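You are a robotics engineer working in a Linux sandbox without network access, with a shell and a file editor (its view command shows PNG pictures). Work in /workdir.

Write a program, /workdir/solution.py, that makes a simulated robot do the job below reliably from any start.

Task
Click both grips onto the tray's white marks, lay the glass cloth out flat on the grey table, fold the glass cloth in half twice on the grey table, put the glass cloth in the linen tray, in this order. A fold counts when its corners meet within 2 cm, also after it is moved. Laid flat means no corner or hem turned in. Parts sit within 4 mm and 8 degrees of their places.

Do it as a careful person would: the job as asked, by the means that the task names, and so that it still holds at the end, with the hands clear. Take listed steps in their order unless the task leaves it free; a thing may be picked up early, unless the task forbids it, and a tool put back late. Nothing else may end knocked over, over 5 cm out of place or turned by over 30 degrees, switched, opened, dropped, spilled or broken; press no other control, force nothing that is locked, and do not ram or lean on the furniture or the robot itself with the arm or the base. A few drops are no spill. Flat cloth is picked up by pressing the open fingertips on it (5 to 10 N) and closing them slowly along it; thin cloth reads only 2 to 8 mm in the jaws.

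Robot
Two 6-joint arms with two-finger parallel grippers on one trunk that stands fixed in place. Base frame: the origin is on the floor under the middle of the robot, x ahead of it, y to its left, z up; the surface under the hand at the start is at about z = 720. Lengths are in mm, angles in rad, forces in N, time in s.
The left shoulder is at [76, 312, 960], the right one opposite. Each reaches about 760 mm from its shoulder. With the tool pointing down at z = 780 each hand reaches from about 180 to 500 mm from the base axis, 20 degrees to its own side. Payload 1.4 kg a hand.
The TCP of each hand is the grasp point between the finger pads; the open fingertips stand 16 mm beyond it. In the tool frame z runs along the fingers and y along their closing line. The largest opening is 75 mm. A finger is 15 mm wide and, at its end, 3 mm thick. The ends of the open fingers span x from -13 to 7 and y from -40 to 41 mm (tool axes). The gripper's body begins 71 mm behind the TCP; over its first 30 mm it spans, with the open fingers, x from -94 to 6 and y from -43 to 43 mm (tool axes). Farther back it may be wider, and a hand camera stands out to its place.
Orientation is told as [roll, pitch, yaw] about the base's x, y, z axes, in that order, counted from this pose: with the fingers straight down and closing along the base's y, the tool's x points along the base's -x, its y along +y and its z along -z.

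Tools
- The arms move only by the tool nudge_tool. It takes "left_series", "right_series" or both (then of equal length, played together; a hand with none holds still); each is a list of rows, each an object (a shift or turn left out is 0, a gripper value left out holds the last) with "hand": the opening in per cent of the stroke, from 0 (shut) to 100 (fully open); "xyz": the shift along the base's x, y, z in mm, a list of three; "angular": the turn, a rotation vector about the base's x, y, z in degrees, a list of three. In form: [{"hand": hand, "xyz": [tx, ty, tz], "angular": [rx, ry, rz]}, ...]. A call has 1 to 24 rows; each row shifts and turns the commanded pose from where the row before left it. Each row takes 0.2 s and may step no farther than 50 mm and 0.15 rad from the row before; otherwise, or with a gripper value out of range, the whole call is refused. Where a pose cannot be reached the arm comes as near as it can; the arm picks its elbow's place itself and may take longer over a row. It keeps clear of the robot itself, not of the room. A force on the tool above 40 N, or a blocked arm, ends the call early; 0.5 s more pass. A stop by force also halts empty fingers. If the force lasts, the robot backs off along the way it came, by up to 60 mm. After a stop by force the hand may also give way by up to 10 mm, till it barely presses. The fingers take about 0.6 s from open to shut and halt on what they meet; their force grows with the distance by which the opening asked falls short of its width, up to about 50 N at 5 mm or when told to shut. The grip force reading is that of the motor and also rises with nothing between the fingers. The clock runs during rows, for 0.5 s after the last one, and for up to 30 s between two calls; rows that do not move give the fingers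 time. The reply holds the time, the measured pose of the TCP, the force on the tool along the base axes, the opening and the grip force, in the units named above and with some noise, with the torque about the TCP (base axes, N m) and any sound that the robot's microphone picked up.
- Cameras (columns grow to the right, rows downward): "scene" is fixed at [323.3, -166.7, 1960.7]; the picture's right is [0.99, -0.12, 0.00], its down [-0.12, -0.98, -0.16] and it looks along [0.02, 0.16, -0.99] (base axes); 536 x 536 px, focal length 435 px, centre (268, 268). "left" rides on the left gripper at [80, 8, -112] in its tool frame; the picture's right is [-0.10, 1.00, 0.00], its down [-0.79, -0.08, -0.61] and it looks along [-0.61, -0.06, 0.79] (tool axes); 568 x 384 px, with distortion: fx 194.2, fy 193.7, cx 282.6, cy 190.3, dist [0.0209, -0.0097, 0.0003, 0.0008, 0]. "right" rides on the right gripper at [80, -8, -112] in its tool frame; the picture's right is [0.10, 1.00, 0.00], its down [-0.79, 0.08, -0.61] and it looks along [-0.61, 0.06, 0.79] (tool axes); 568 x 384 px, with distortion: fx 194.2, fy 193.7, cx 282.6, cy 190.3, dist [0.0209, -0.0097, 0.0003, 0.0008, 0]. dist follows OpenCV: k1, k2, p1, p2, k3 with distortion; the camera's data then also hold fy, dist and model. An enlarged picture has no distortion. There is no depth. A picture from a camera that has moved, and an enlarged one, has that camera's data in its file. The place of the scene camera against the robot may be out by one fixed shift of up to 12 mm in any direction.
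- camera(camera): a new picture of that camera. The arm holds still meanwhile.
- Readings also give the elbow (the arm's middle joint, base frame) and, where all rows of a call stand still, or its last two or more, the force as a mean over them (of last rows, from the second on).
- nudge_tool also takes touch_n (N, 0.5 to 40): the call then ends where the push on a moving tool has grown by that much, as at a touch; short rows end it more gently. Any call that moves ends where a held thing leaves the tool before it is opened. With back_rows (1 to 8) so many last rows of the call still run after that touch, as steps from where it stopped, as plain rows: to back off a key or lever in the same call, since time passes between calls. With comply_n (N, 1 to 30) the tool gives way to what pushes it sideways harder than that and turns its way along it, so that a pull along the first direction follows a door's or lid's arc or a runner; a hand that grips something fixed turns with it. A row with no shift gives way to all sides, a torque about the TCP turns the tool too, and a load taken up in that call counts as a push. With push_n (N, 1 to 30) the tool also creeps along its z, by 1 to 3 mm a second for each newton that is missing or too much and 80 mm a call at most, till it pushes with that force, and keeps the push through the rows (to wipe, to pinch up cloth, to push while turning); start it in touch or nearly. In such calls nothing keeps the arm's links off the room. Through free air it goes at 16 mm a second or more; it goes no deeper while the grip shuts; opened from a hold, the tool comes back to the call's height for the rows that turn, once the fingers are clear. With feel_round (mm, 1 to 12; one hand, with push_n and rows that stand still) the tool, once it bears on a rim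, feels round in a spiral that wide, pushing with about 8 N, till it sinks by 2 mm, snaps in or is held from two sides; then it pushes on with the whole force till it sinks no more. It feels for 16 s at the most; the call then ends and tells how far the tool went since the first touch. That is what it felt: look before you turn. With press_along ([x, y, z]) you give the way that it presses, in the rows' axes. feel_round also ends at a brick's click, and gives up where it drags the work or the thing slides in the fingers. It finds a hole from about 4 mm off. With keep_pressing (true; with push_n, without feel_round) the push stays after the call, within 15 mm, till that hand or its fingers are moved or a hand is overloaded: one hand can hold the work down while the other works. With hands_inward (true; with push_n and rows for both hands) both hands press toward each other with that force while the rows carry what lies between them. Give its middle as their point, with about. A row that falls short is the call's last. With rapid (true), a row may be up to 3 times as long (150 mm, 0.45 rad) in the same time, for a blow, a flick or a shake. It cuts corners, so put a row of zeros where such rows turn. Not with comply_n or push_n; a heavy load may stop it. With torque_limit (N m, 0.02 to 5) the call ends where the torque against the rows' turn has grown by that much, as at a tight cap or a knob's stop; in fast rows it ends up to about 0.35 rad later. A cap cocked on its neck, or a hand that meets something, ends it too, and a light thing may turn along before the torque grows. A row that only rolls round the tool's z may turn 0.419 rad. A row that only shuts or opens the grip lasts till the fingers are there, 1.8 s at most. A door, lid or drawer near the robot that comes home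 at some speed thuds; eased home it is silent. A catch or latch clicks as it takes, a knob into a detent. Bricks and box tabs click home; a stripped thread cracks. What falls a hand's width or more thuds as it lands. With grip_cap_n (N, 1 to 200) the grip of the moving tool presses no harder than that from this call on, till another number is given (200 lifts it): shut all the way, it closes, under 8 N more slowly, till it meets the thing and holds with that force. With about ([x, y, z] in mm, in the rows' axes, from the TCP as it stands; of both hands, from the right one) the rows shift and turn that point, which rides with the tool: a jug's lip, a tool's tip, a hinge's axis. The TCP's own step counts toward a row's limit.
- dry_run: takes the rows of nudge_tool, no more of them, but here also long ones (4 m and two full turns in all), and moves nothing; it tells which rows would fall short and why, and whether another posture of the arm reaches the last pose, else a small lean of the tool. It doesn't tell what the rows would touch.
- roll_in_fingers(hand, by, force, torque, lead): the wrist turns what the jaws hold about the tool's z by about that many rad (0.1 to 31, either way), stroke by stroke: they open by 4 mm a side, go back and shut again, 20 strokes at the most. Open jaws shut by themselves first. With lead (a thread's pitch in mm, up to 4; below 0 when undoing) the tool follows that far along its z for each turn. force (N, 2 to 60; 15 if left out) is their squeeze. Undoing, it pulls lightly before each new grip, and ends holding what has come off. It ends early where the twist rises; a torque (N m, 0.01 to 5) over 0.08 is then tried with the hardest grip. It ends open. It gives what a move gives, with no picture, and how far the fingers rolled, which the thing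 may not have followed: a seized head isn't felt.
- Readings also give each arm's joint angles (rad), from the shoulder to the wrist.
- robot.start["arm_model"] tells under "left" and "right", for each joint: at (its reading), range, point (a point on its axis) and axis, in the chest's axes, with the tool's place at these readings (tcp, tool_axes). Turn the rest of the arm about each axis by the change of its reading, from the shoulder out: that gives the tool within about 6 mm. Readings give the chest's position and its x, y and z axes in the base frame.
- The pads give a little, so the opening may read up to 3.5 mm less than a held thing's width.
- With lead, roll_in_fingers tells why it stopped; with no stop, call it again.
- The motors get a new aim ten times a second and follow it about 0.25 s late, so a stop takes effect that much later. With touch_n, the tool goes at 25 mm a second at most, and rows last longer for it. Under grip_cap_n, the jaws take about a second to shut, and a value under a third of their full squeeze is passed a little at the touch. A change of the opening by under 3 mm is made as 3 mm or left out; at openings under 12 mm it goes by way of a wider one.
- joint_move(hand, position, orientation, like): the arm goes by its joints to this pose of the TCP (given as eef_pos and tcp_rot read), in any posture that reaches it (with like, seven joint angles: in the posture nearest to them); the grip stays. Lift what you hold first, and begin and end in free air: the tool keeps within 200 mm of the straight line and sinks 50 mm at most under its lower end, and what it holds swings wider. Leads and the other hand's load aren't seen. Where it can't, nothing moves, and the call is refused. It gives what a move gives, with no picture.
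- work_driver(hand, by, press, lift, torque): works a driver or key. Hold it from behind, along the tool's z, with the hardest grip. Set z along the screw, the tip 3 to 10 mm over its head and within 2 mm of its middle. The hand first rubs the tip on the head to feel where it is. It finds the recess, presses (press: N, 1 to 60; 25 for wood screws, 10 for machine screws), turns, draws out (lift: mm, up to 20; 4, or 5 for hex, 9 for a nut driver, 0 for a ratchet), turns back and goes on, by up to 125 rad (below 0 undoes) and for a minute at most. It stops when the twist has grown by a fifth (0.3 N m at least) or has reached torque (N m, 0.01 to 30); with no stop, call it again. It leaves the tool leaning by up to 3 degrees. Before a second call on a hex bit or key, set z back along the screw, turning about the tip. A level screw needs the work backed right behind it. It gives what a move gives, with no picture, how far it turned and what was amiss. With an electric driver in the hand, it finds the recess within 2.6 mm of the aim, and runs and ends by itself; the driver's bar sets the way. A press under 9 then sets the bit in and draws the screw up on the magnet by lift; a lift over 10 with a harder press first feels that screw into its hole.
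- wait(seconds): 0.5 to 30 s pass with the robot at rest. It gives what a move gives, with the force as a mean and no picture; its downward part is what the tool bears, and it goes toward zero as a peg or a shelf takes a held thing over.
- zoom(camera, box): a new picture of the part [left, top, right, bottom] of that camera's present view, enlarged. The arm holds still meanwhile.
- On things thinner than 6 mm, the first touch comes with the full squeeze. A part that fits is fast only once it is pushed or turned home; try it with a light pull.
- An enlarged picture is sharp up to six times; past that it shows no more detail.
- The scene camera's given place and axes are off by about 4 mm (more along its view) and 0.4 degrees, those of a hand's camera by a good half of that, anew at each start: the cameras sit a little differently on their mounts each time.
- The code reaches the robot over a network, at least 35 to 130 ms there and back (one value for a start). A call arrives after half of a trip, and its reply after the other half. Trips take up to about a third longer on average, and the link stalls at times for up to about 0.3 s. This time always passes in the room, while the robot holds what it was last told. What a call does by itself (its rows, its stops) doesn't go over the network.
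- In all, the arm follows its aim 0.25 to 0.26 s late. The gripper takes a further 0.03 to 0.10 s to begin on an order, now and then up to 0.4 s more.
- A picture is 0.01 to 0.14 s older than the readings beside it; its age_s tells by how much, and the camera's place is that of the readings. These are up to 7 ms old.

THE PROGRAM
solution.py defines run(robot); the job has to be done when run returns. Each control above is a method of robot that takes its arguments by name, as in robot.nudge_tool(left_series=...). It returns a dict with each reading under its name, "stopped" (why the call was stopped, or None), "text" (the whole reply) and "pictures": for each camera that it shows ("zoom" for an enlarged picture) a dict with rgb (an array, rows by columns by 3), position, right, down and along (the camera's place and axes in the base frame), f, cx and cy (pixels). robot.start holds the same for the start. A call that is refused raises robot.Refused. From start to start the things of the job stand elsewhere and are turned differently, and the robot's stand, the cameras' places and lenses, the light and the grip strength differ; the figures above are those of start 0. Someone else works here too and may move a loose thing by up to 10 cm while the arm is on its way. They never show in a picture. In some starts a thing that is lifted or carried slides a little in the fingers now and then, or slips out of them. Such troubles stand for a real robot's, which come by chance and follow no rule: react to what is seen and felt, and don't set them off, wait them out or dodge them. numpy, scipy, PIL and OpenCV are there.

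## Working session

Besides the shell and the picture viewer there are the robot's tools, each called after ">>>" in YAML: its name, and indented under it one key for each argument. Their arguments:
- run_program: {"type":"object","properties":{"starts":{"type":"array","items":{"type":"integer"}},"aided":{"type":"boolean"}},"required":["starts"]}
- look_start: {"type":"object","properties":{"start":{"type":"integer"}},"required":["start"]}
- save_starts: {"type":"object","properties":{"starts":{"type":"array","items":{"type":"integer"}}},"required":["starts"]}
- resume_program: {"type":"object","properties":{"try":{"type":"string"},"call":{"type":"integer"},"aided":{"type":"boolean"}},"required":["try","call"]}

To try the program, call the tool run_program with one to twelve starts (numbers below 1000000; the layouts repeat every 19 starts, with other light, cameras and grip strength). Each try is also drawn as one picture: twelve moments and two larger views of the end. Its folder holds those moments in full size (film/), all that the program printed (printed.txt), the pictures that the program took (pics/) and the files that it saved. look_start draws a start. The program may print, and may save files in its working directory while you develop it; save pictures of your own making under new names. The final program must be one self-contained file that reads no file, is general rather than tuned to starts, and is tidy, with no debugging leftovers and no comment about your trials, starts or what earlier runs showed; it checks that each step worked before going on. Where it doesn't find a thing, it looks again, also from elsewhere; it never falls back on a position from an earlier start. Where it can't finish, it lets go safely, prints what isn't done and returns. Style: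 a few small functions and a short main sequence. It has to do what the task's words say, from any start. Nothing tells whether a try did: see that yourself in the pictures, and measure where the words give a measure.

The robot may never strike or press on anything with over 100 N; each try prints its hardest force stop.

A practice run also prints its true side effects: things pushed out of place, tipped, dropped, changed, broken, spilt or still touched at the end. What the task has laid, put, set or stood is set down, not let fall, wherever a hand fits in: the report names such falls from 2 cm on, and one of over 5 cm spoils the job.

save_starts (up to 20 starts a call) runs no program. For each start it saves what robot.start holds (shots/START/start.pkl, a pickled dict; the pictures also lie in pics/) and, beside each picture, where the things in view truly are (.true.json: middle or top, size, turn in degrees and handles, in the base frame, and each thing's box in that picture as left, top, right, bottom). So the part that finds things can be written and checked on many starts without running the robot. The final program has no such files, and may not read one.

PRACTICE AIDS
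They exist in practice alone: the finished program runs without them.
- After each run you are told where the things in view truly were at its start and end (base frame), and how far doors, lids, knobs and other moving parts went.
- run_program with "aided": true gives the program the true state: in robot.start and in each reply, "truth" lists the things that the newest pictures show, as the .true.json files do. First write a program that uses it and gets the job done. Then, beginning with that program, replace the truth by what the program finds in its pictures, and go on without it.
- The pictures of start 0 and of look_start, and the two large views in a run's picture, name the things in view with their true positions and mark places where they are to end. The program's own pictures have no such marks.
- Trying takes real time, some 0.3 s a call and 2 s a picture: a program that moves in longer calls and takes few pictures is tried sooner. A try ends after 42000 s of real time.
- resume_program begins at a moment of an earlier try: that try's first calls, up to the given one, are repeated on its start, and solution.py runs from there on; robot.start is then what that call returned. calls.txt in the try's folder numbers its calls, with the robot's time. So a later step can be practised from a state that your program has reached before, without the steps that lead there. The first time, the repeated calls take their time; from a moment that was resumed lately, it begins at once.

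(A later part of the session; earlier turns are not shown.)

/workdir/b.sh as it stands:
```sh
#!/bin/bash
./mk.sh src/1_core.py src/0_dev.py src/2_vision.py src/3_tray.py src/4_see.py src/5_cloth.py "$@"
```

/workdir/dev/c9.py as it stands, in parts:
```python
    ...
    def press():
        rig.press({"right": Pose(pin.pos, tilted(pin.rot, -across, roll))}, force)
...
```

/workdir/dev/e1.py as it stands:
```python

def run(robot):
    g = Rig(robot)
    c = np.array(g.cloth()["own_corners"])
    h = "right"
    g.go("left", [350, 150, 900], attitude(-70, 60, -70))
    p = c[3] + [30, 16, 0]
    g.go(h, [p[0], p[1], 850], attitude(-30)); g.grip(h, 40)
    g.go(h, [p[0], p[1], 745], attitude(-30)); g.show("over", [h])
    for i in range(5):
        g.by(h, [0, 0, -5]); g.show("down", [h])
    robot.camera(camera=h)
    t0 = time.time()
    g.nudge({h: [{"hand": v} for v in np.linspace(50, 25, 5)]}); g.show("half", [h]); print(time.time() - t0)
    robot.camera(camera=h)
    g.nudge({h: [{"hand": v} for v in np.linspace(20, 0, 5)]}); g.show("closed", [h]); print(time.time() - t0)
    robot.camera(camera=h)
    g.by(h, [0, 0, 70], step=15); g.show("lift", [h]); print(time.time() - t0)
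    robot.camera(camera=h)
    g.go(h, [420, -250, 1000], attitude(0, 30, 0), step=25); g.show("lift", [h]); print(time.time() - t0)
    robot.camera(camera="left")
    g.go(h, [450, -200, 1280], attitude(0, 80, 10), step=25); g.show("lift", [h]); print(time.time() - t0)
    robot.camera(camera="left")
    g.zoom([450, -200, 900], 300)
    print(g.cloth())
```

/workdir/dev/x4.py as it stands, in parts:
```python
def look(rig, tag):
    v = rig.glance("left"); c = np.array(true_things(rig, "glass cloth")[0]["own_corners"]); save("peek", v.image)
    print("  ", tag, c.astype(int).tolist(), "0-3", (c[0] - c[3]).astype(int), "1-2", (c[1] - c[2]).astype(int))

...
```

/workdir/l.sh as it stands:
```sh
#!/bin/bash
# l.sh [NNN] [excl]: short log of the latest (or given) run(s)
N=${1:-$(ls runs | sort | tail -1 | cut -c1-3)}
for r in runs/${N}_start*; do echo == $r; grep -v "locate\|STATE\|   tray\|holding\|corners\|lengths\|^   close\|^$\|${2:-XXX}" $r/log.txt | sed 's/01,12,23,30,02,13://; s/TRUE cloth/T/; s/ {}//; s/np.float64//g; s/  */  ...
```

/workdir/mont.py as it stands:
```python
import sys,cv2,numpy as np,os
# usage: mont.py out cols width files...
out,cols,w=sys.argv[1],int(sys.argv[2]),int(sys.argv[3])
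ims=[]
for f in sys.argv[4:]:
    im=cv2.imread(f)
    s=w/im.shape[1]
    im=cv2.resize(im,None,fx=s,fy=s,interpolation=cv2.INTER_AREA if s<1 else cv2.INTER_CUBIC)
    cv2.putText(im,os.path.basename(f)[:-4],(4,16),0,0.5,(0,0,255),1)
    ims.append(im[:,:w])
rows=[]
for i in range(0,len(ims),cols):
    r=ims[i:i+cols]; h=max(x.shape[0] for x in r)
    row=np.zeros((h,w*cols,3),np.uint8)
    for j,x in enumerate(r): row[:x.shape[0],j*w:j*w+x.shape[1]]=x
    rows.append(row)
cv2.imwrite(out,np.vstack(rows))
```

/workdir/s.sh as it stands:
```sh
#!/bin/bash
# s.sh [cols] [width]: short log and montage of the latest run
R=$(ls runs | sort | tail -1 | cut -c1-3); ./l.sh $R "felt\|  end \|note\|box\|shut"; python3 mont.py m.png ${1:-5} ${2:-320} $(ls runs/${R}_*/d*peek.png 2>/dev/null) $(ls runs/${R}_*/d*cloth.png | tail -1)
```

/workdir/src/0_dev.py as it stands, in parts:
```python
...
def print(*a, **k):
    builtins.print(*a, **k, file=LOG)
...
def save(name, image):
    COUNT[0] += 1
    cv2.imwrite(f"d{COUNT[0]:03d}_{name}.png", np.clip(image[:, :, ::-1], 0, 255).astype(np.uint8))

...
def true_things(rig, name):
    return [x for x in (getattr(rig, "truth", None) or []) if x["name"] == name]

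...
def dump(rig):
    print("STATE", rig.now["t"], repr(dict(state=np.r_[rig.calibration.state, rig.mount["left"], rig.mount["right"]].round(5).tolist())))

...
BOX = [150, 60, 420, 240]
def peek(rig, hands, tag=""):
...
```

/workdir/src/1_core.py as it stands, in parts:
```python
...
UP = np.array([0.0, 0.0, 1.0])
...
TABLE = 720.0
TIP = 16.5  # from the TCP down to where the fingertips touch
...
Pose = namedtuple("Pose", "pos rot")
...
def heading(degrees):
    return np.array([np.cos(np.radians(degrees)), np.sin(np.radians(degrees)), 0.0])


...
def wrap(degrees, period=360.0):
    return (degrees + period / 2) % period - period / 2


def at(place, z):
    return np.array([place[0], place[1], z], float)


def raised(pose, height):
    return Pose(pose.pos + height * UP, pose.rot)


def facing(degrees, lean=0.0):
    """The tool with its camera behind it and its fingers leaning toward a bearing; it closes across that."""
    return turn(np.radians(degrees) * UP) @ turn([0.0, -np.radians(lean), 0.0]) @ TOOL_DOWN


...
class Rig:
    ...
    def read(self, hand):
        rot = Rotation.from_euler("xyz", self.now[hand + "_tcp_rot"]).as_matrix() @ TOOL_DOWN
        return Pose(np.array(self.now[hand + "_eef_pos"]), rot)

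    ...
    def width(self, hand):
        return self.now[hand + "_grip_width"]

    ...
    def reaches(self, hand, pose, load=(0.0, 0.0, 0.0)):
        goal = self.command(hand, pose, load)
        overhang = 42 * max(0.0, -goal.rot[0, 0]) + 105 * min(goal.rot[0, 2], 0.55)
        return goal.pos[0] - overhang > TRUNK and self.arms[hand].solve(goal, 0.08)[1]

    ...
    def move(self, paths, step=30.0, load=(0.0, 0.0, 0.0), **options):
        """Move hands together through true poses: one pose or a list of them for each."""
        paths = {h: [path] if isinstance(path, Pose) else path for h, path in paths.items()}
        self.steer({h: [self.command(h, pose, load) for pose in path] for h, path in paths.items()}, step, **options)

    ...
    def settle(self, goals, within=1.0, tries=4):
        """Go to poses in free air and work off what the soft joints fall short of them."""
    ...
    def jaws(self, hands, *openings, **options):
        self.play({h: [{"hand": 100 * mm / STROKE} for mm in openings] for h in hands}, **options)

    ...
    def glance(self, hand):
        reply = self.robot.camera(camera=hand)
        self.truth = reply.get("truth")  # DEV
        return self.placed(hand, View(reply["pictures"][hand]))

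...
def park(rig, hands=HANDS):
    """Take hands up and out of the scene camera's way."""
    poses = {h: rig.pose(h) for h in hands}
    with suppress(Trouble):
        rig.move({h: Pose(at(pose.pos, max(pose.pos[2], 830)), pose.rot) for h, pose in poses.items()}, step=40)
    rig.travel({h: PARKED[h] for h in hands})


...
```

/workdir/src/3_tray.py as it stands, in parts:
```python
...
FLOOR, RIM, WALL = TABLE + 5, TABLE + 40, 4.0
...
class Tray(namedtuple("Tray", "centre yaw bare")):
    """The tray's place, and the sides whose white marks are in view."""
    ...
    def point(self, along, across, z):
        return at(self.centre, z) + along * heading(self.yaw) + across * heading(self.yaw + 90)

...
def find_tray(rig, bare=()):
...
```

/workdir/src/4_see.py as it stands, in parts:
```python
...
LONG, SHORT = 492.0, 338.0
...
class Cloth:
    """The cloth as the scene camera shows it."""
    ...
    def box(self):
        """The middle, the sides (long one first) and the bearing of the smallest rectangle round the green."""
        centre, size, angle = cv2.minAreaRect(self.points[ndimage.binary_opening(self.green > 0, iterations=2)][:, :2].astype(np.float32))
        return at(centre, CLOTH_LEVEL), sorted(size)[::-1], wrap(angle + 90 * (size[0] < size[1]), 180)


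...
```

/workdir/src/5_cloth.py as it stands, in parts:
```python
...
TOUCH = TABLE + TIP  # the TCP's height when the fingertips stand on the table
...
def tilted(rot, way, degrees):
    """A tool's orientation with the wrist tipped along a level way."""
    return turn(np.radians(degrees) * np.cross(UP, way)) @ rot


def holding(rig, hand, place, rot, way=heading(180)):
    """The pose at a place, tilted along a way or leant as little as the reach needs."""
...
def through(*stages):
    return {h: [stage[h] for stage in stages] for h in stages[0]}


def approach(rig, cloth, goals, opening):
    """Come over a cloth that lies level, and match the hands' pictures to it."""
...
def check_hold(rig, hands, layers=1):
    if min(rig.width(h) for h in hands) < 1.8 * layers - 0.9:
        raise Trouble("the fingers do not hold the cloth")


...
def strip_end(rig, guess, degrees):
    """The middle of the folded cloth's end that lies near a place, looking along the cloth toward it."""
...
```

```bash
cd /workdir && ./st.py 148 110 | cut -c1-420; for s in 48 49 50 51 53 55; do echo $s; grep -n "^STEP\|^STATE" runs/148_start$s/log.txt | cut -d: -f2 | cut -c1-14 | tr '\n' ' '; echo; done; cat src/3_tray.py | sed -n 1,75p
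```

```text
148_start48 t 514.5 grips ; spread 0.41 h63 ; spread w2.5 w2.8 0.99 h13 ; fold1 w1.6 w2.2 [-6,7,2][-8,7,1] 9/11 ; fold2 w6.8 [-7,11,-19][-11,9,-20] 23/25|9/12|30/22 ; uncurl [-4,2,-4][-8,-4,-12] 6/15|10/13|18/8 ; slide [-4,1,-5][-9,-3,-12] 6/15|9/13|19/9 ; stow !stopped in row 12 (right hand): the arm was b [-1,1,-5][-10,2,-11] 5/15|7/12|16/9 ; stow !stopped in row 12 (right hand): the force on [-2,1,-6][-11,0,-11] 6
148_start49 t 547.1 grips ; spread 0.41 h64 ; spread w0.0 !the corner is no longer there. 0.44 h61 ; spread w2.2 w2.0 0.98 h9 ; fold1 w2.2 w2.2 [-10,0,2][-3,2,3] 10/5 ; fold2 w4.4 [0,5,-12][4,10,-16] 13/19|9/7|18/17 ; uncurl [1,3,-3][5,4,-8] 4/10|9/6|8/12 ; slide [1,2,-3][5,4,-8] 4/10|9/6|8/11 ; stow !the fingers do not hold all four layers. [5,2,-3][4,7,-8] 6/11|3/7|9/9 ; stow !the packet's end would not rise. [3,2,
148_start50 t 359.7 grips ; spread 0.42 h54 ; spread w2.6 w2.6 0.99 h8 ; fold1 w2.2 w2.2 [-9,1,1][-8,6,1] 9/10 ; fold2 w3.6 !a stripe is not in sight. [-18,8,-16][5,66,-11] 25/67|9/61|68/21 ; uncurl [-15,3,-5][0,4,-5] 16/6|9/9|12/10 ; slide [-15,4,-6][0,5,-6] 17/8|9/8|12/11 ; stow [15,9,-8][-47,-74,-3] 19/88|98/12|17/82
148_start51 t 390.2 grips ; spread 0.4 h64 ; spread w2.3 w2.6 0.97 h8 ; fold1 w1.3 w2.6 [-11,0,1][-10,7,0] 11/12 ; fold2 w4.0 !a stripe is not in sight. [-12,-11,-9][-5,-6,-11] 19/13|11/6|20/14 ; uncurl [-13,-14,-4][-5,-16,-7] 20/18|12/4|23/17 ; slide [-14,-13,-7][-6,-14,-9] 20/18|12/4|23/17 ; stow !a place is out of reach. [8,35,2][82,-61,5] 36/102|122/10|41/102
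148_start52 t 459.4 grips ; spread 0.43 h62 ; spread w2.2 w2.2 !stopped in row 2 (right hand): the force on t 0.97 h15 ; spread w2.2 w2.2 0.97 h7 ; fold1 w2.2 w2.2 !stopped in row 11 (right hand): the force on [-60,40,0][-65,16,3] 72/67 ; fold2 !stopped in row 3 (right hand): the arm was bl [87,460,-3][82,436,0] 468/444|72/67|477/445 ; fold2 w5.8 [-12,4,-15][39,-33,-23] 20/56|70/14|30/61 ; uncurl [-10,4,-2][41,-38,-4
148_start53 t 393.3 grips ; spread 0.41 h62 ; spread w2.7 w2.7 0.98 h8 ; fold1 w2.3 w2.7 [-10,0,1][-4,2,2] 10/5 ; fold2 w4.9 [2,10,-19][8,14,-20] 22/26|9/4|24/25 ; uncurl [4,5,-1][9,9,-4] 6/13|9/6|9/14 ; slide [4,4,-1][10,8,-6] 6/14|9/6|9/14 ; stow [11,-10,0][-26,-18,-4] 15/32|37/4|15/31
148_start54 t 230.7 grips ; spread 0.4 h65 ; spread w2.2 w2.2 0.98 h9 ; fold1 w2.3 w0.0 w0.0 w0.0 !the cloth's middle would not be pinched. [-291,27,0][-333,28,2] 292/334
148_start55 t 347.1 grips ; spread 0.41 h63 ; spread w2.5 w2.5 0.98 h7 ; fold1 w2.2 w2.2 [-7,0,2][-8,2,3] 7/9 ; fold2 w4.2 [5,-2,-1][2,4,-12] 5/13|6/15|12/11 ; uncurl [6,-1,-2][3,1,-5] 6/6|7/11|6/14 ; slide [6,-1,-2][3,2,-5] 6/6|7/11|7/14 ; stow !the fingers do not hold all four layers. [4,0,-2][-3,-1,-7] 4/8|6/14|11/11 ; stow !the hand camera does not see things where the ?
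110_start40 t 301.9 grips ; spread 0.42 h61 ; spread w2.4 w2.1 0.96 h14 ; fold1 w2.1/0.0 !the fingers do not hold the cloth. [-296,17,0][-316,30,0] 296/317
110_start41 t 476.9 grips ; spread 0.42 h57 ; spread w2.2 w2.6 !stopped in row 1 (right hand): the held thing 0.98 h17 ; spread w2.6 w2.6 1.0 h7 ; fold1 w2.6/2.2 lop-0.5/-4.2 [-4,0,2][-7,2,5] 4/9 ; fold2 w3.8 [-8,5,-2][-11,7,-8] 10/15|5/9|18/6 ; uncurl [-7,4,-1][-9,5,-5] 8/11|5/7|15/5 ; stow w5.1 [0,-5,-2][10,-14,-6] 5/18|13/7|12/15
110_start42 t 421.9 grips ; spread 0.41 h63 ; spread w1.9 w2.2 0.98 h8 ; fold1 w2.2/2.2 lop-0.5/-4.0 [-18,12,4][-8,1,1] 22/8 ; fold2 w4.8 [6,7,-6][21,1,-8] 11/22|23/8|15/27 ; uncurl [5,6,-4][20,-6,-15] 9/26|26/13|17/28 ; stow w5.2 [0,4,-1][5,16,-9] 4/19|16/9|11/19
110_start43 t 391.4 grips ; spread 0.43 h52 ; spread w1.9 w2.6 0.98 h8 ; fold1 w2.2/2.2 lop1.3/0.7 [-9,-2,0][-6,2,0] 9/6 ; fold2 w5.6 [-14,-1,-10][-13,5,-13] 17/19|8/9|25/13 ; uncurl [-15,-1,-7][-12,1,-11] 17/16|8/7|22/11 ; stow w6.4 [6,-15,0][25,-20,-5] 16/32|19/7|21/29
110_start44 t 548.8 grips ; spread 0.4 h63 ; spread w2.1 w2.6 0.93 h23 ; spread w3.0 w2.7 0.93 h19 ; spread w2.3 w2.0 1.0 h7 ; fold1 w2.2/2.2 lop-1.3/-1.8 [-9,2,0][-7,3,1] 9/8 ; fold2 w4.8 [-7,4,-6][-6,4,-10] 10/12|9/9|19/7 ; uncurl [-7,4,-2][-6,-1,-5] 8/8|9/9|16/4 ; stow w5.9 [3,-7,-2][14,-13,-8] 8/21|9/15|23/9
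110_start45 t 781.9 grips ; spread 0.41 h62 ; spread w0.4 w2.3 w2.8 0.97 h13 ; spread w2.2 w2.5 0.99 h8 ; spread w2.3 w2.2 1.0 h7 ; spread w2.3 w2.5 0.99 h7 ; spread w2.8 w2.2 1.0 h8 ; spread w2.8 w2.6 1.0 h8 ; spread w2.3 w2.2 0.99 h9 ; spread w2.8 w2.6 ?
110_start46 t 278.2 grips ; spread 0.42 h63 ; spread w2.2 w2.2 0.97 h15 ; fold1 w2.2/0.0 !the fingers do not hold the cloth. [-295,2,1][-334,9,0] 295/334
110_start47 t 412.2 grips ; spread 0.41 h54 ; spread w2.4 w2.0 0.98 h8 ; fold1 w2.8/2.1 lop5.0/2.2 [-34,38,0][-4,5,1] 51/6 ; fold2 w3.9 [-8,7,-13][24,-25,-14] 17/37|51/6|21/42 ; uncurl [-7,5,-5][26,-32,-8] 10/42|53/5|15/45 ; stow w5.7 [0,-5,-7][16,12,-13] 9/24|28/6|14/26
48
STATE 25.4 {'s STEP spread STATE 50.9 {'s STEP spread STATE 139.2 {' STEP fold1 STATE 202.9 {' STEP fold2 STATE 244.5 {' STEP uncurl STATE 272.4 {' STEP slide STATE 290.0 {' STEP stow STATE 344.5 {' STEP stow STATE 411.1 {' STEP slide STATE 428.7 {' STEP stow STATE 497.6 {' STEP slide STATE 514.5 {' STEP stow 
49
STATE 24.7 {'s STEP spread STATE 47.5 {'s STEP spread STATE 90.4 {'s STEP spread STATE 173.2 {' STEP fold1 STATE 238.9 {' STEP fold2 STATE 290.1 {' STEP uncurl STATE 319.1 {' STEP slide STATE 336.2 {' STEP stow STATE 390.5 {' STEP stow STATE 484.1 {' STEP slide STATE 501.7 {' STEP stow STATE 547.1 {' STEP slide 
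50
STATE 24.2 {'s STEP spread STATE 47.3 {'s STEP spread STATE 144.6 {' STEP fold1 STATE 206.5 {' STEP fold2 STATE 243.7 {' STEP uncurl STATE 271.4 {' STEP slide STATE 288.9 {' STEP stow STATE 359.7 {' 
51
STATE 26.9 {'s STEP spread STATE 50.5 {'s STEP spread STATE 143.6 {' STEP fold1 STATE 221.8 {' STEP fold2 STATE 263.5 {' STEP uncurl STATE 289.2 {' STEP slide STATE 307.2 {' STEP stow STATE 390.2 {' 
53
STATE 24.4 {'s STEP spread STATE 49.4 {'s STEP spread STATE 141.4 {' STEP fold1 STATE 215.9 {' STEP fold2 STATE 257.4 {' STEP uncurl STATE 283.4 {' STEP slide STATE 300.6 {' STEP stow STATE 393.3 {' 
55
STATE 25.2 {'s STEP spread STATE 49.6 {'s STEP spread STATE 138.1 {' STEP fold1 STATE 199.2 {' STEP fold2 STATE 246.9 {' STEP uncurl STATE 273.3 {' STEP slide STATE 291.1 {' STEP stow STATE 347.1 {' STEP stow 


# ---------------------------------------------------------------- the tray and its grips

FLOOR, RIM, WALL = TABLE + 5, TABLE + 40, 4.0
GRIP_LENGTH, GRIP_WIDTH, GRIP_HEIGHT = 80.0, 14.0, 22.0
SLOT = 12.0  # how far a grip goes down over the rim
GRASP = 20.0  # from a held grip's foot up to the TCP
CARRY = RIM + GRASP + 9
NEAR, FAR = -1, 1


class Tray(namedtuple("Tray", "centre yaw bare")):
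    """The tray's place, and the sides whose white marks are in view."""

    HALF = np.array([165.0, 125.0])

    def point(self, along, across, z):
        return at(self.centre, z) + along * heading(self.yaw) + across * heading(self.yaw + 90)

    def local(self, places):
        return (places - at(self.centre, 0)) @ np.c_[heading(self.yaw), heading(self.yaw + 90)]

    def mark(self, side):
        return self.point(side * (self.HALF[0] - WALL / 2), 0, RIM)

    def right_edge(self):
        return min(self.point(end * self.HALF[0], -self.HALF[1], 0)[1] for end in (NEAR, FAR))

    def level_under(self, place):
        """The height at which a grip's foot stands there."""
        beyond = (np.abs(self.local(place)) - self.HALF).max()
        return FLOOR if beyond < -8 else TABLE if beyond > 6 else RIM - SLOT + 2

    def outline(self, view):
        """The yellow silhouette: the rim where a wall is seen from within, else the wall's shaded foot, and the marks' ends."""
        radius, points, tangents = 20.0, [], []
        for quarter, signs in enumerate(((1, 1), (-1, 1), (-1, -1), (1, -1))):
            hub, start = self.point(*(self.HALF - radius) * signs, 0), self.yaw + 90 * quarter
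            steps = [(angle, 0.0) for angle in range(0, 90, 6)] + [(90, run) for run in np.arange(0, 2 * (self.HALF[quarter % 2] - radius), 2.0)]
            points += [hub + radius * heading(start + angle) + run * heading(start + 180) for angle, run in steps]
            tangents += [heading(start + angle + 90) for angle, _ in steps]
        points, tangents = np.array(points), np.array(tangents)
        points[:, 2] = np.where(np.cross(tangents, view.centre - points)[:, 2] > 0, RIM - 1, TABLE + 9)
        yellow = np.abs(self.local(points)[:, 1]) > GRIP_LENGTH / 2 + 6
        pieces = [(points[yellow], tangents[yellow])]
        for side in self.bare:
            for end in (-1, 1):
                over = np.array([self.point(side * (self.HALF[0] - min(run, WALL)), end * GRIP_LENGTH / 2, RIM - max(run - WALL, 0)) for run in range(14)])
                pieces.append((over[:-1], -side * end * np.diff(over, axis=0)))
        return [np.vstack(part) for part in zip(*pieces)]


def find_tray(rig, bare=()):
    points = grid(at((450, 250), RIM), 400, step=4)
    yellow = biggest(ndimage.binary_opening(rig.look(points[100, 100], 400).sample(points, yellowness) > 0, iterations=2))
    if yellow.sum() * 16 < 2 * Tray.HALF.prod():
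        raise Trouble("the tray is not in sight")
    centre, size, angle = cv2.minAreaRect(points[yellow][:, :2].astype(np.float32))
    rough = np.r_[centre, wrap(angle + 90 * (size[0] < size[1]), 180)]
    view = rig.look(centre, 210)

    def tray(change):
        return Tray(rough[:2] + change[:2], rough[2] + change[2], tuple(bare))

    change = align(*borders(yellowness(view.image)), lambda c: drawn(view, *tray(c).outline(view)), np.diag([15.0, 15.0, 5.0]) ** 2)[0]
    print("   tray", tray(change).centre, round(tray(change).yaw, 2), [(t["centre"], t["yaw"] + 90) for t in true_things(rig, "linen tray") if "centre" in t])  # DEV
    return tray(change)


def find_grips(view, centre, half):
    """The middles and bearings of dark bars of a grip's size."""
    points = grid(centre, half, step=0.5)
    dark = view.sample(points, darkness)
    labels, count = ndimage.label(ndimage.binary_opening(dark > 0, iterations=7))
```

```bash
cd /workdir && cat > dev/e1.py <<'EOF'
BOX[:] = [150, 60, 420, 240]
def swivel(rig, cloth, goal, degrees):
    centre, size, line = cloth.box()
    line = wrap(line - 90, 180)
    start = at(centre, TOUCH + 4)
    goal = at(goal, TOUCH + 4)
    spin = degrees - line
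    print("   swivel", start, goal, spin)
    poses = [holding(rig, "right", start + s * (goal - start), facing(45 + (s - 0.5) * spin)) for s in np.linspace(0, 1, 7)]
    approach(rig, cloth, {"right": poses[0]}, 20)
    rig.settle({"right": raised(poses[0], 8)}, within=2, tries=2)
    rig.move({"right": raised(poses[0], 1)}, step=8)
    rig.press({"right": poses[0]}, 6)
    rig.move({"right": poses[1:]}, step=15, load=6 * UP)
    rig.move({"right": [raised(rig.pose("right"), height) for height in (0, 45)]}, step=12)
    park(rig, ["right"])

def wedge(place, degrees, tilt, opening, lean=0):
    ahead = heading(degrees + 90)
    rot = tilted(facing(degrees, lean), ahead, tilt)
    return {"left": Pose(place - TIP * rot[:, 2] - (opening / 2 + 3) * rot[:, 1], rot)}

def take_crease(rig, about, inset=55, tilt=45, opening=36, push=14):
    cloth = Cloth(rig)
    centre, size, line = cloth.box()
    normal = about + wrap(line + 90 - about, 180)
    way = heading(normal)
    end = strip_end(rig, centre + size[1] / 2 * way, normal) + (size[0] / 2 - inset) * heading(normal - 90)
    print("   packet", centre, size, normal, end)
    def scoop(inside, opening, z=0):
        return wedge(at(end - inside * way, TABLE + z), normal - 90, tilt, opening)
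    print("   reach", rig.reaches("left", scoop(0, opening)["left"]))
    approach(rig, cloth, scoop(-12, opening), opening)
    rig.settle(scoop(-12, opening, 6))
    rig.press(scoop(-12, opening), 3)
    peek(rig, ["left"], "down")
    extra = 0
    for _ in range(4):
        rig.move(scoop(push + extra, opening), step=8, load=2 * UP + 2 * way)
        miss = (rig.pose("left").pos - scoop(push, opening)["left"].pos) @ way
        print("   short", round(miss, 1))
        if miss < 3: break
        extra += miss
    peek(rig, ["left"], "under")
    openings = np.linspace(opening, 6, 5)[1:]
    with suppress(Trouble):
        rig.move(through(*(scoop(push + extra, o) for o in openings)), load=2 * UP + 2 * way, openings=openings)
    rig.jaws(["left"], 0)
    peek(rig, ["left"], "shut")
    rig.move(scoop(-10, 5, 20), step=12)
    peek(rig, ["left"], f"pinched {[rig.width('left')]}")
    check_hold(rig, ["left"])

def top(rig, tray, tag):
    save("peek", rig.look(tray.point(0, -130, 0), 260).image[::-1, ::-1].transpose(1, 0, 2)[::-1] if False else rig.look(tray.point(0, -130, 0), 260).image)
    peek(rig, ["left"], tag)

def haul(rig, tray, stages):
    """stages: along, across, tip z, crease normal (rel. tray yaw), tilt"""
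    for along, across, z, normal, tilt in stages:
        pose = wedge(tray.point(along, across, z), tray.yaw + normal - 90, tilt, 5)["left"]
        rig.move({"left": holding(rig, "left", pose.pos, pose.rot)}, step=12)
        top(rig, tray, f"{along} {across}")

def finish(rig, tray, along, across):
    rig.jaws(["left"], 14, 18, 18)
    pose = rig.pose("left")
    rig.move({"left": [Pose(pose.pos + 8 * pose.rot[:, 1] + 8 * UP, pose.rot), Pose(pose.pos + 10 * pose.rot[:, 1] + 80 * UP, pose.rot)]}, step=12)
    park(rig)

def diagonal(rig, skew=35, a0=-40, inset=55):
    tray = find_tray(rig)
    normal = tray.yaw + 90 + skew
    swivel(rig, Cloth(rig), tray.point(a0, -240, 0) - 82 * heading(normal) - (123 - inset) * heading(normal - 90), normal)
    dump(rig)
    take_crease(rig, normal, inset)
    dump(rig)
    only(rig, skew, a0)

def only(rig, skew=35, a0=-40, h=22):
    tray = find_tray(rig) if False else TRAY(rig)
    haul(rig, tray, [(a0, -160, RIM + h, 90 + skew, 45), (a0, -100, RIM + h, 90 + skew, 45), (a0 + 10, -30, RIM + h, 85 + skew, 45), (a0 + 50, 40, RIM + h - 10, 70 + skew, 40),
                     (85, 100, RIM + 5, 92, 25), (88, 103, FLOOR + 18, 90, 15)])
    finish(rig, tray, 0, 0)

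def TRAY(rig):
    rig.glance("left"); rig.look((450, 250), 400)
    t = [t for t in true_things(rig, "linen tray") if "centre" in t][0]
    return Tray(np.array(t["centre"][:2]) + rig.calibration.state[12:14], wrap(t["yaw"] + 90, 180), ())
EOF
./x4.py e1 "diagonal" 148_start55:6; grep -m2 "   tray" runs/148_start55/log.txt; grep STATE runs/148_start55/log.txt | sed -n 6p
```

```text
148_start55 resume at ['259', '273.3', 's', 'nudge_tool']
built
   tray [405.4 379.5] -1.2 [([397.0, 372.0, 740.0], -1.0)]
   tray [405.6 379.4] -1.19 [([397.0, 372.0, 740.0], -1.0)]
STATE 273.3 {'state': [-0.00834, -0.0178, 0.0242, -0.08231, -0.01378, 0.06701, 0.01175, 0.00096, -0.01592, -0.02206, -0.00313, 0.0344, -6.38503, 6.13502, 0.38797, 1.95657, 1.58951, 1.10691, 1.28541, -1.81857, 0.76817]}
```

```bash
cd /workdir && python3 - <<'EOF'
s=open('dev/e1.py').read()
s=s.replace("    only(rig, skew, a0)\n","    only(rig, tray, skew, a0)\n").replace("def only(rig, skew=35, a0=-40, h=22):\n    tray = find_tray(rig) if False else TRAY(rig)\n","def only(rig, tray, skew=35, a0=-40, h=22):\n")
s=s[:s.index("def TRAY")]
s=s.replace("rig.look(tray.point(0, -130, 0), 260).image[::-1, ::-1].transpose(1, 0, 2)[::-1] if False else ","")
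open('dev/e1.py','w').write(s)
EOF
./x4.py e1 "diagonal" 148_start55:6
```

```text
148_start55 resume at ['259', '273.3', 's', 'nudge_tool']
built
```

>>> resume_program:
  try: "148_start55"
  call: 259
  aided: true

```text
start 55: the program ran to its end; ended at 336 s after 73 calls; force stops 0; side effects: none; picture: runs/149_start55/film.png
truly, at the start (base frame, mm): linen tray middle [397.0, 372.0, 740.0], turned -91.0 degrees; tray grip middle [348.0, 393.0, 736.0], turned -91.0 degrees; tray grip middle [447.0, 351.0, 736.0], turned -91.0 degrees; glass cloth middle [439.0, -168.0, 738.0], its own corners [[384.0, -54.0, 721.0], [526.0, -78.0, 721.0], [432.0, -200.0, 743.0], [275.0, -260.0, 722.0]], 30% lying open; grey table top [547.0, 39.0, 720.0], turned -90.0 degrees; linen tray top [397.0, 372.0, 725.0], turned -1.0 degrees
truly, at the end (base frame, mm): linen tray middle [397.0, 372.0, 740.0], turned -91.0 degrees; glass cloth middle [431.0, 374.0, 737.0], its own corners [[352.0, 255.0, 757.0], [353.0, 253.0, 757.0], [356.0, 294.0, 734.0], [351.0, 290.0, 729.0]], 27% lying open; grey table top [547.0, 39.0, 720.0], turned -90.0 degrees; linen tray top [397.0, 372.0, 725.0], turned -1.0 degrees
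FAILED Trouble('a place is out of reach')
```

```bash
cd /workdir && ./s.sh 5 380
```

```text
== runs/149_start55
 T [[321, 158, 722], [328, 156, 721], [325, 155, 726], [315, 159, 724]] 0.26 735.0 [ 7.3 5.9 11. 6.4 6.4 13.7]
 swivel [417.2 55.1 740.5] [349.7 34.3 740.5] 122.17872541211848
 T [[232, -23, 722], [236, -17, 721], [239, -28, 726], [230, -29, 724]] 0.26 734.0 [ 7.3 12.4 9.3 6.6 9.5 13.7]
 packet [374.1 43.3 722. ] [245.32984924316406, 172.81753540039062] 79.15969848632812 [456.4 113.4 722. ]
 reach True
 peek down [[458, 125, 743]] c0 [232 -23 722] 0-3 [ 2 6 -2] 1-2 [-3 11 -5] 0-1 [-4 -6 1] 3-2 [-9 -1 -2]
 short -2.9
 peek under [[451, 94, 743]] c0 [231 -23 722] 0-3 [ 2 6 -2] 1-2 [-3 11 -5] 0-1 [-4 -6 1] 3-2 [-9 -1 -2]
 peek pinched [3.2] [[457, 130, 751]] c0 [246 -18 723] 0-3 [-3 -3 -1] 1-2 [-12 -2 -5] 0-1 [-2 -5 2] 3-2 [-11 -4 -2]
 peek -40 -160 [[358, 226, 796]] c0 [296 -2 723] 0-3 [ 3 -8 -1] 1-2 [ -4 -12 -5] 0-1 [ 1 -6 2] 3-2 [ -6 -10 -2]
 peek -40 -100 [[359, 287, 797]] c0 [313 29 723] 0-3 [ 19 -37 -1] 1-2 [ 10 -41 -5] 0-1 [ 3 -5 2] 3-2 [-6 -9 -2]
 peek -30 -30 [[370, 356, 798]] c0 [330 89 723] 0-3 [ 17 -46 -1] 1-2 [ 8 -52 -6] 0-1 [ 3 -5 2] 3-2 [ -6 -11 -3]
 peek 10 40 [[415, 424, 789]] c0 [348 178 722] 0-3 [ 18 -41 -32] 1-2 [ 13 -49 -50] 0-1 [ 0 -1 1] 3-2 [ -5 -9 -17]
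 peek 85 100 [[489, 477, 782]] c0 [351 255 762] 0-3 [ 3 -31 33] 1-2 [ -1 -39 31] 0-1 [-1 2 0] 3-2 [-5 -6 -2]
 peek 88 103 [[493, 478, 760]] c0 [352 255 757] 0-3 [ 1 -35 28] 1-2 [ -3 -42 23] 0-1 [-1 2 0] 3-2 [-5 -5 -5]
^^^^^^^^^^^^^^^^^^^^^^^^^^^^^^^^^^^^^^^^^^^^^^^^^^^^^^^^^^^^^^^^^^^^^^^^^^^^
 File "solution.py", line 222, in move
 self.steer({h: [self.command(h, pose, load) for pose in path] for h, path in paths.items()}, step, **options)
 ~~~~~~~~~~^^^^^^^^^^^^^^^^^^^^^^^^^^^^^^^^^^^^^^^^^^^^^^^^^^^^^^^^^^^^^^^^^^^^^^^^^^^^^^^^^^^^^^^^^^^^^^^^^^^
 File "solution.py", line 217, in steer
 self.play(rows, **options)
 ~~~~~~~~~^^^^^^^^^^^^^^^^^
 File "solution.py", line 205, in play
 raise Trouble(self.now["stopped"] or "a place is out of reach")
<run_path>.Trouble: a place is out of reach
 T [[352, 255, 757], [353, 253, 757], [356, 294, 734], [351, 290, 729]] 0.27 760.0 [ 2.2 47.1 8.1 44.8 45.5 46.4]
```

View /workdir/m.png

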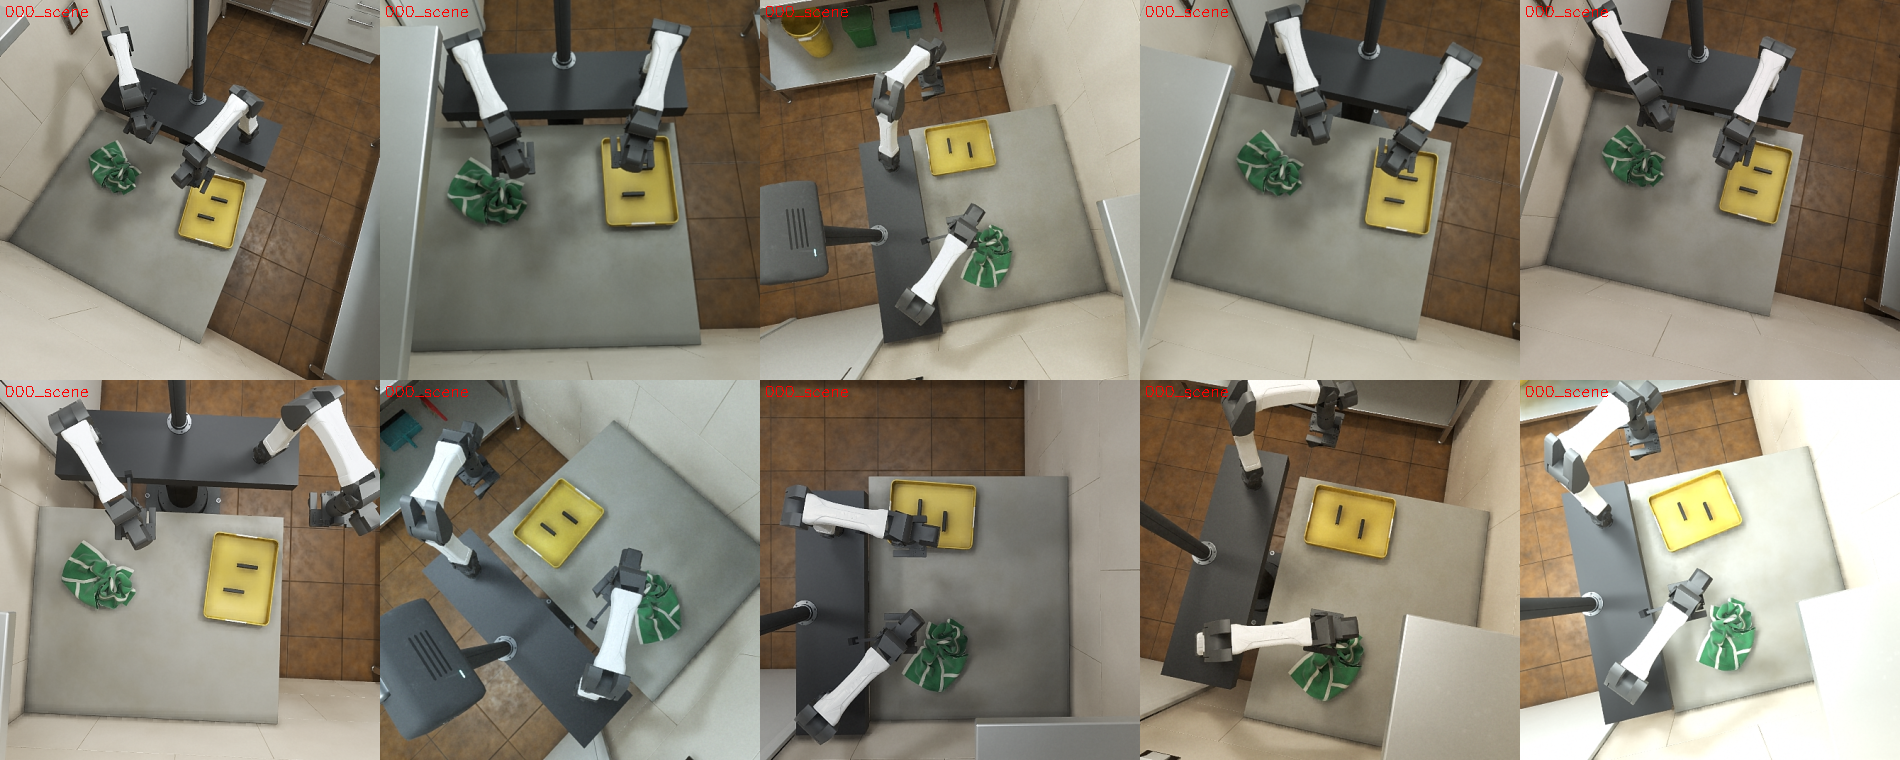

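```bash
cd /workdir
sed -n 75,260p src/3_tray.py; cat src/2_vision.py; ls shots | tr '\n' ' '; python3 mont.py m.png 5 380 $(for s in 40 42 44 46 48 50 52 54 57 59; do ls shots/$s/pics/*scene.png; done)
```

```text
    labels, count = ndimage.label(ndimage.binary_opening(dark > 0, iterations=7))
    found = []
    for label in range(1, count + 1):
        blob = points[labels == label]
        spreads, axes = np.linalg.eigh(np.cov(blob[:, :2].T))
        width, length = np.sqrt(12 * np.abs(spreads))
        if 10 < width < 32 and 68 < length < 100 and len(blob) / 4 > 0.85 * width * length and np.percentile(dark[labels == label], 85) > 0.12:
            print("      grip", blob.mean(0), round(width, 1), round(length, 1), round(bearing(axes[:, 1]), 1), round(np.percentile(dark[labels == label], 85), 2))  # DEV
            found.append((blob.mean(0), bearing(axes[:, 1])))
    return found


def astride(rig, place, line):
    """The left tool upright at a place, set to close across a line."""
    poses = [Pose(place, facing(wrap(line + 90, 180) - 90 + half)) for half in (0, 180)]
    poses = [pose for pose in poses if rig.reaches("left", pose) and rig.reaches("left", raised(pose, 30))]
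    if not poses:
        raise Trouble("a place on the tray is out of reach")
    return min(poses, key=lambda pose: abs(rig.arms["left"].solve(pose)[0][5]) + 0.2 * norm(turn_between(pose.rot, rig.pose("left").rot)))


def holds(rig, width):
    return abs(rig.width("left") - width + 1) < 2.5


def grasp(rig, goal, width):
    """Come down astride a thing of that width and shut the fingers on it."""
    rig.jaws(["left"], 34)
    rig.settle({"left": raised(goal, 26)}, within=2)
    rig.settle({"left": goal}, within=2, tries=1)
    rig.jaws(["left"], 0)
    if not holds(rig, width):
        raise Trouble("the fingers did not get hold")


def pick_grip(rig, tray, centre, line):
    """Take a grip by its middle and lift it just over the rim's height."""
    foot = tray.level_under(centre)
    goal = astride(rig, at(centre, foot + GRASP), line)
    rig.jaws(["left"], 60)
    for height in (100, 55):
        rig.travel({"left": raised(goal, height)})
        view = rig.locate("left", tray.outline, yellowness)
    seen = [grip for grip in find_grips(view, at(centre, foot + GRIP_HEIGHT / 2), 70) if norm((grip[0] - centre)[:2]) < 20]
    if not seen:
        raise Trouble("the grip is no longer there")
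    centre, line = seen[0]
    goal = Pose(at(centre, foot + GRASP), turn(np.radians(wrap(line - bearing(goal.rot[:, 0]), 180)) * UP) @ goal.rot)
    grasp(rig, goal, GRIP_WIDTH)
    rig.move({"left": Pose(at(centre, CARRY), goal.rot)}, step=20)


def held_middle(view, pose):
    """How far the middle of the held grip lies from the TCP, judged by its sides and its end under the camera."""
    line = bearing(-pose.rot[:, 0])
    top = grid(pose.pos - 27 * heading(line) + (GRIP_HEIGHT - GRASP - 1) * UP, (6, 16), line, 0.25)
    dark = biggest(view.sample(top, darkness) > 0)
    if abs(dark.mean() * 32 - GRIP_WIDTH) > 4:
        raise Trouble("the grip does not lie straight in the fingers")
    across = (top[dark].mean(0) - pose.pos) @ heading(line + 90)
    foot = grid(pose.pos - 40 * heading(line) + across * heading(line + 90) - GRASP * UP, (25, 16), line, 0.25)
    ends = np.where(biggest(view.sample(foot, darkness) > 0), (foot - pose.pos) @ heading(line), 0.0).min(0)
    along = np.sort(ends)[12] + GRIP_LENGTH / 2
    print("      held", round(along, 1), round(across, 1), "width", round(dark.mean() * 32, 1))  # DEV
    return along * heading(line) + across * heading(line + 90)


def mark_middle(view, tray, side, line):
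    """The middle of a white mark, judged by its end under the camera."""
    colours = view.sample(grid(tray.mark(side) - GRIP_LENGTH / 2 * heading(line) - UP, (15, 0.5), line, 0.25)).mean(1)
    whiteness = colours[:, 2] / (colours[:, 1] + 1)
    bare, white = np.median(whiteness[:12]), np.median(whiteness[-12:])
    print("      mark", round(15 - 30 * np.mean(whiteness > (bare + white) / 2), 1), round(bare, 2), round(white, 2))  # DEV
    if white - bare < 0.15:
        raise Trouble("the white mark is not in sight")
    return tray.mark(side) + (15 - 30 * np.mean(whiteness > (bare + white) / 2)) * heading(line)


def line_up(rig, tray, side):
    """Bring the held grip over a mark; gives the pose in which it would sit home."""
    over = astride(rig, at(tray.mark(side), CARRY), tray.yaw + 90)
    rig.travel({"left": Pose(over.pos - 45 * side * heading(tray.yaw), over.rot)})
    view, along = rig.locate("left", tray.outline, yellowness), -over.rot[:, 0]
    seat = mark_middle(view, tray, side, bearing(along)) - held_middle(view, rig.pose("left")) + (GRASP - SLOT) * UP
    rig.settle({"left": Pose(seat + (SLOT + 7) * UP, over.rot)}, within=2.5)
    before = rig.pose("left").pos
    rig.locate("left", tray._replace(bare=[other for other in tray.bare if other != side]).outline, yellowness)
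    return Pose(seat + along * (along @ (rig.pose("left").pos - before)), over.rot)


def slot_on(rig, seat):
    """Lower the held grip over the rim; where it lands on the rim's top, try a little to each side."""
    for offset in (0, 1.4, -1.4, 2.8, -2.8):
        goal = Pose(seat.pos + offset * seat.rot[:, 1], seat.rot)
        rig.settle({"left": raised(goal, SLOT + 4)}, within=0.8)
        rig.glance("left"); true_grips(rig, "over")  # DEV
        for force in (2, 9):
            rig.press({"left": raised(goal, 5)}, force)
            print(f"      in {offset} {force}", rig.pose('left').pos - goal.pos)  # DEV
            if rig.pose("left").pos[2] < seat.pos[2] + 0.6 * SLOT:
                return goal
    raise Trouble("the grip would not go over the rim")


def press_home(rig, seat, clicks):
    """Press till the grip snaps, which it does only right on its mark."""
    for offset in (0, 2.5, -2.5, 5, -5):
        goal = Pose(seat.pos + offset * seat.rot[:, 0], seat.rot)
        if rig.clicks == clicks:
            rig.settle({"left": raised(goal, 5)}, within=1.2, tries=3)
        with suppress(Trouble):
            for force in (9, 16, 22, 27):
                if rig.clicks == clicks:
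                    rig.press({"left": goal}, force)
                    print(f"      press {offset} {force}", rig.pose('left').pos - goal.pos, rig.now["left_contact_force"][2])  # DEV


def fit_grip(rig, tray, side):
    """Take the nearest loose grip and click it on; one that will not go on is stood back in the tray."""
    grips = find_grips(rig.look(tray.centre, 270), at(tray.centre, FLOOR + GRIP_HEIGHT / 2), 260)
    loose = [grip for grip in grips if all(norm(grip[0] - tray.mark(done)) > 45 for done in (NEAR, FAR) if done not in tray.bare)]
    if not loose:
        raise Trouble("no loose grip is in sight")
    pick_grip(rig, tray, *min(loose, key=lambda grip: (tray.level_under(grip[0]) == TABLE, norm(grip[0] - tray.mark(side)))))
    clicks, why = rig.clicks, "the grip did not snap on"
    try:
        press_home(rig, slot_on(rig, line_up(rig, tray, side)), clicks)
    except Trouble as trouble:
        why = str(trouble)
    if rig.clicks == clicks:
        if holds(rig, GRIP_WIDTH):
            places = at(rig.pose("left").pos, CARRY), tray.point(0, 0, CARRY), tray.point(0, 0, FLOOR + GRASP)
            rig.move({"left": [Pose(place, rig.pose("left").rot) for place in places]}, step=15)
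        raise Trouble(why)


def slide_tray(rig, tray, shift):
    """Slide the tray straight ahead or back by its left wall."""
    goal = astride(rig, tray.point(-50, Tray.HALF[1] - WALL / 2, RIM + 4), tray.yaw)
    rig.jaws(["left"], 34)
    rig.travel({"left": raised(goal, 60)})
    rig.locate("left", tray.outline, yellowness)
    grasp(rig, goal, WALL)
    rig.settle({"left": Pose(goal.pos + shift * heading(0), goal.rot)}, within=4, tries=2)


def shift_needed(rig, tray, side, margin):
    """How far ahead the tray has to go for a mark to be within reach by a margin."""
    for shift in range(0, 200, 5):
        with suppress(Trouble):
            astride(rig, at(tray.mark(side), CARRY) + side * (margin - shift) * heading(0), tray.yaw + 90)
            return -side * shift
    raise Trouble("the tray is out of reach")


def fit_grips(rig):
    """Click on the near grip and then the far one. The tray is slid so that each mark is within reach, and put back."""
    bare, shifted = [NEAR, FAR], 0.0
    for _ in range(14):
        try:
            tray = find_tray(rig, bare)
            true_grips(rig)  # DEV
            shift = shift_needed(rig, tray, bare[0], 12) and shift_needed(rig, tray, bare[0], 25) if bare else -shifted
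            if shift:
                slide_tray(rig, tray, shift)
                shifted += shift
            elif bare:
                fit_grip(rig, tray, bare[0])
                bare.pop(0)
            else:
                return
        except Trouble as trouble:
            print(f"Looking again: {trouble}.")
        let_go(rig, ["left"])
    raise Trouble("the grips would not go on")

# ---------------------------------------------------------------- pictures

class View:
    """A picture, freed of distortion and colour cast, with its camera."""

    def __init__(self, picture):
        self.centre = np.array(picture["position"], float)
        self.axes = np.array([picture["right"], picture["down"], picture["along"]], float).T
        self.focal = np.array([picture["f"], picture.get("fy", picture["f"])])
        self.middle = np.array([picture["cx"], picture["cy"]]) - 0.5
        rgb = picture["rgb"]
        if "dist" in picture:
            lens = np.array([[self.focal[0], 0, self.middle[0]], [0, self.focal[1], self.middle[1]], [0, 0, 1]])
            rgb = cv2.undistort(rgb, lens, np.array(picture["dist"], float))
        image = cv2.GaussianBlur(rgb.astype(np.float32), (0, 0), 0.7)
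        some = image.reshape(-1, 3)[::5]
        grey = some[(np.ptp(some, axis=1) < 0.22 * some.max(1)) & (some.max(1) > 70)]
        cast = np.median(grey / grey.mean(1, keepdims=True), axis=0) if len(grey) > 200 else np.ones(3)
        self.image = (image / cast).astype(np.float32)
        self.scored = {None: self.image}

    def moved(self, pivot, change):
        """The same picture with its camera shifted, and turned about a pivot."""
        view, spin = copy.copy(self), turn(change[3:])
        view.centre, view.axes = pivot + change[:3] + spin @ (self.centre - pivot), spin @ self.axes
        return view

    def pixels(self, points):
        local = (np.asarray(points, float) - self.centre) @ self.axes
        return local[..., :2] / np.maximum(local[..., 2:], 1.0) * self.focal + self.middle

    def sample(self, points, score=None):
        """The picture's colours, or a score of them, at a two-dimensional array of points."""
        where = self.pixels(points).astype(np.float32)
        if score not in self.scored:
            self.scored[score] = score(self.image)
        return cv2.remap(self.scored[score], where[..., 0], where[..., 1], cv2.INTER_LINEAR)


def grid(centre, half, degrees=0.0, step=1.0):
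    """Level points round a centre, out to half[0] along a bearing and half[1] across it."""
    along, across = (np.arange(-reach, reach + step / 2, step) for reach in np.broadcast_to(half, 2))
    return centre + along[:, None, None] * heading(degrees) + across[None, :, None] * heading(degrees + 90)


def greenness(image):
    return (image[..., 1] - image[..., 0]) / (image[..., 1] + image[..., 0] + 20) - 0.09


def lightness(image):
    return image.mean(-1)


def saturation(image):
    return (image[..., 1] - image[..., 2]) / (image[..., 1] + image[..., 2] + 20)


def yellow_hue(image):
    red, green, blue = np.moveaxis(image, -1, 0)
    return np.minimum(saturation(image) - 0.07, (0.4 * (green - blue) - np.abs(red - 1.08 * green)) / (green + 20))


def tray_colour(image):
    colours = image[yellow_hue(image) > 0]
    if len(colours) < 500:
        raise Trouble("the tray is not in sight")
    return np.median(colours[colours[:, 1] > 0.75 * np.percentile(colours[:, 1], 95)], axis=0)


def yellowness(image):
    _, green, blue = tray_colour(image)
    return np.minimum(2 * yellow_hue(image), 0.4 * ((image[..., 1] - image[..., 2]) / (green - blue) - 0.4))


def darkness(image):
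    return np.minimum(0.58 - image[..., 1] / tray_colour(image)[1], 0.32 - saturation(image))


def biggest(mask):
    labels, count = ndimage.label(mask)
    return labels == 1 + np.argmax(np.bincount(labels.ravel())[1:]) if count else mask


def borders(score):
    """Where a score changes sign: places as (column, row), and unit normals that point uphill."""
    inside = score > 0
    rows, cols = np.nonzero(inside & ~ndimage.binary_erosion(inside, border_value=1))
    slopes = np.gradient(cv2.GaussianBlur(np.tanh(12 * score), (0, 0), 1.5))
    normals = np.c_[slopes[1][rows, cols], slopes[0][rows, cols]]
    normals /= norm(normals, axis=1, keepdims=True) + 1e-9
    return np.c_[cols, rows] - 0.45 * normals, normals


def clear_of_fingers(view, pose, width, places):
    """Which places of a hand's picture are neither at its margin nor at the gripper."""
    tip = view.pixels(pose.pos + TIP * pose.rot[:, 2])
    across, below = (places - tip).T
    inside = (places > 5).all(1) & (places < np.array(view.image.shape[1::-1]) - 6).all(1)
    return inside & ((below < -8) | (np.abs(across) > 0.72 * width + 20 + 1.05 * below))


def drawn(view, points, tangents):
    """An anticlockwise outline as a view shows it: places and inward normals."""
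    places = view.pixels(points)
    along = view.pixels(points + tangents) - places
    return places, np.c_[along[:, 1], -along[:, 0]] / (norm(along, axis=1, keepdims=True) + 1e-9)


def align(places, normals, draw, prior, blur=1.0):
    """Fit draw(change) -> (places, normals) to seen borders: the change, its covariance, the number that fit."""
    root = np.linalg.cholesky(prior)
    guess = np.zeros(len(root))
    for gate in (40, 28, 20, 14, 10, 7, 5, 4, 3, 2.5, 2, 2):
        model, front = draw(root @ guess)
        weight = 2.0 * gate + 4
        far, near = cKDTree(np.c_[model, weight * front]).query(np.c_[places, weight * normals])
        miss = ((places - model[near]) * front[near]).sum(1)
        trust = (far < 1.5 * gate + 4) / (1 + (2.5 * miss / gate) ** 2) ** 2 / (blur * (1.0 + gate)) ** 2
        slopes = np.array([((draw(root @ guess + 0.01 * way)[0] - model)[near] * front[near]).sum(1) * 100 for way in root.T])
        certainty = (slopes * trust) @ slopes.T + np.eye(len(root))
        guess += np.linalg.solve(certainty, (slopes * trust) @ miss - guess)
    return root @ guess, root @ np.linalg.solve(certainty, root.T), int(((np.abs(miss) < 1.5) & (far < 7)).sum())

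0 1 10 11 12 13 14 15 16 17 18 19 2 20 21 22 23 24 25 26 27 28 29 3 30 31 32 33 34 35 36 37 38 4 40 41 42 43 44 45 46 47 48 49 5 50 51 52 53 54 55 56 57 58 59 6 7 8 9 
```

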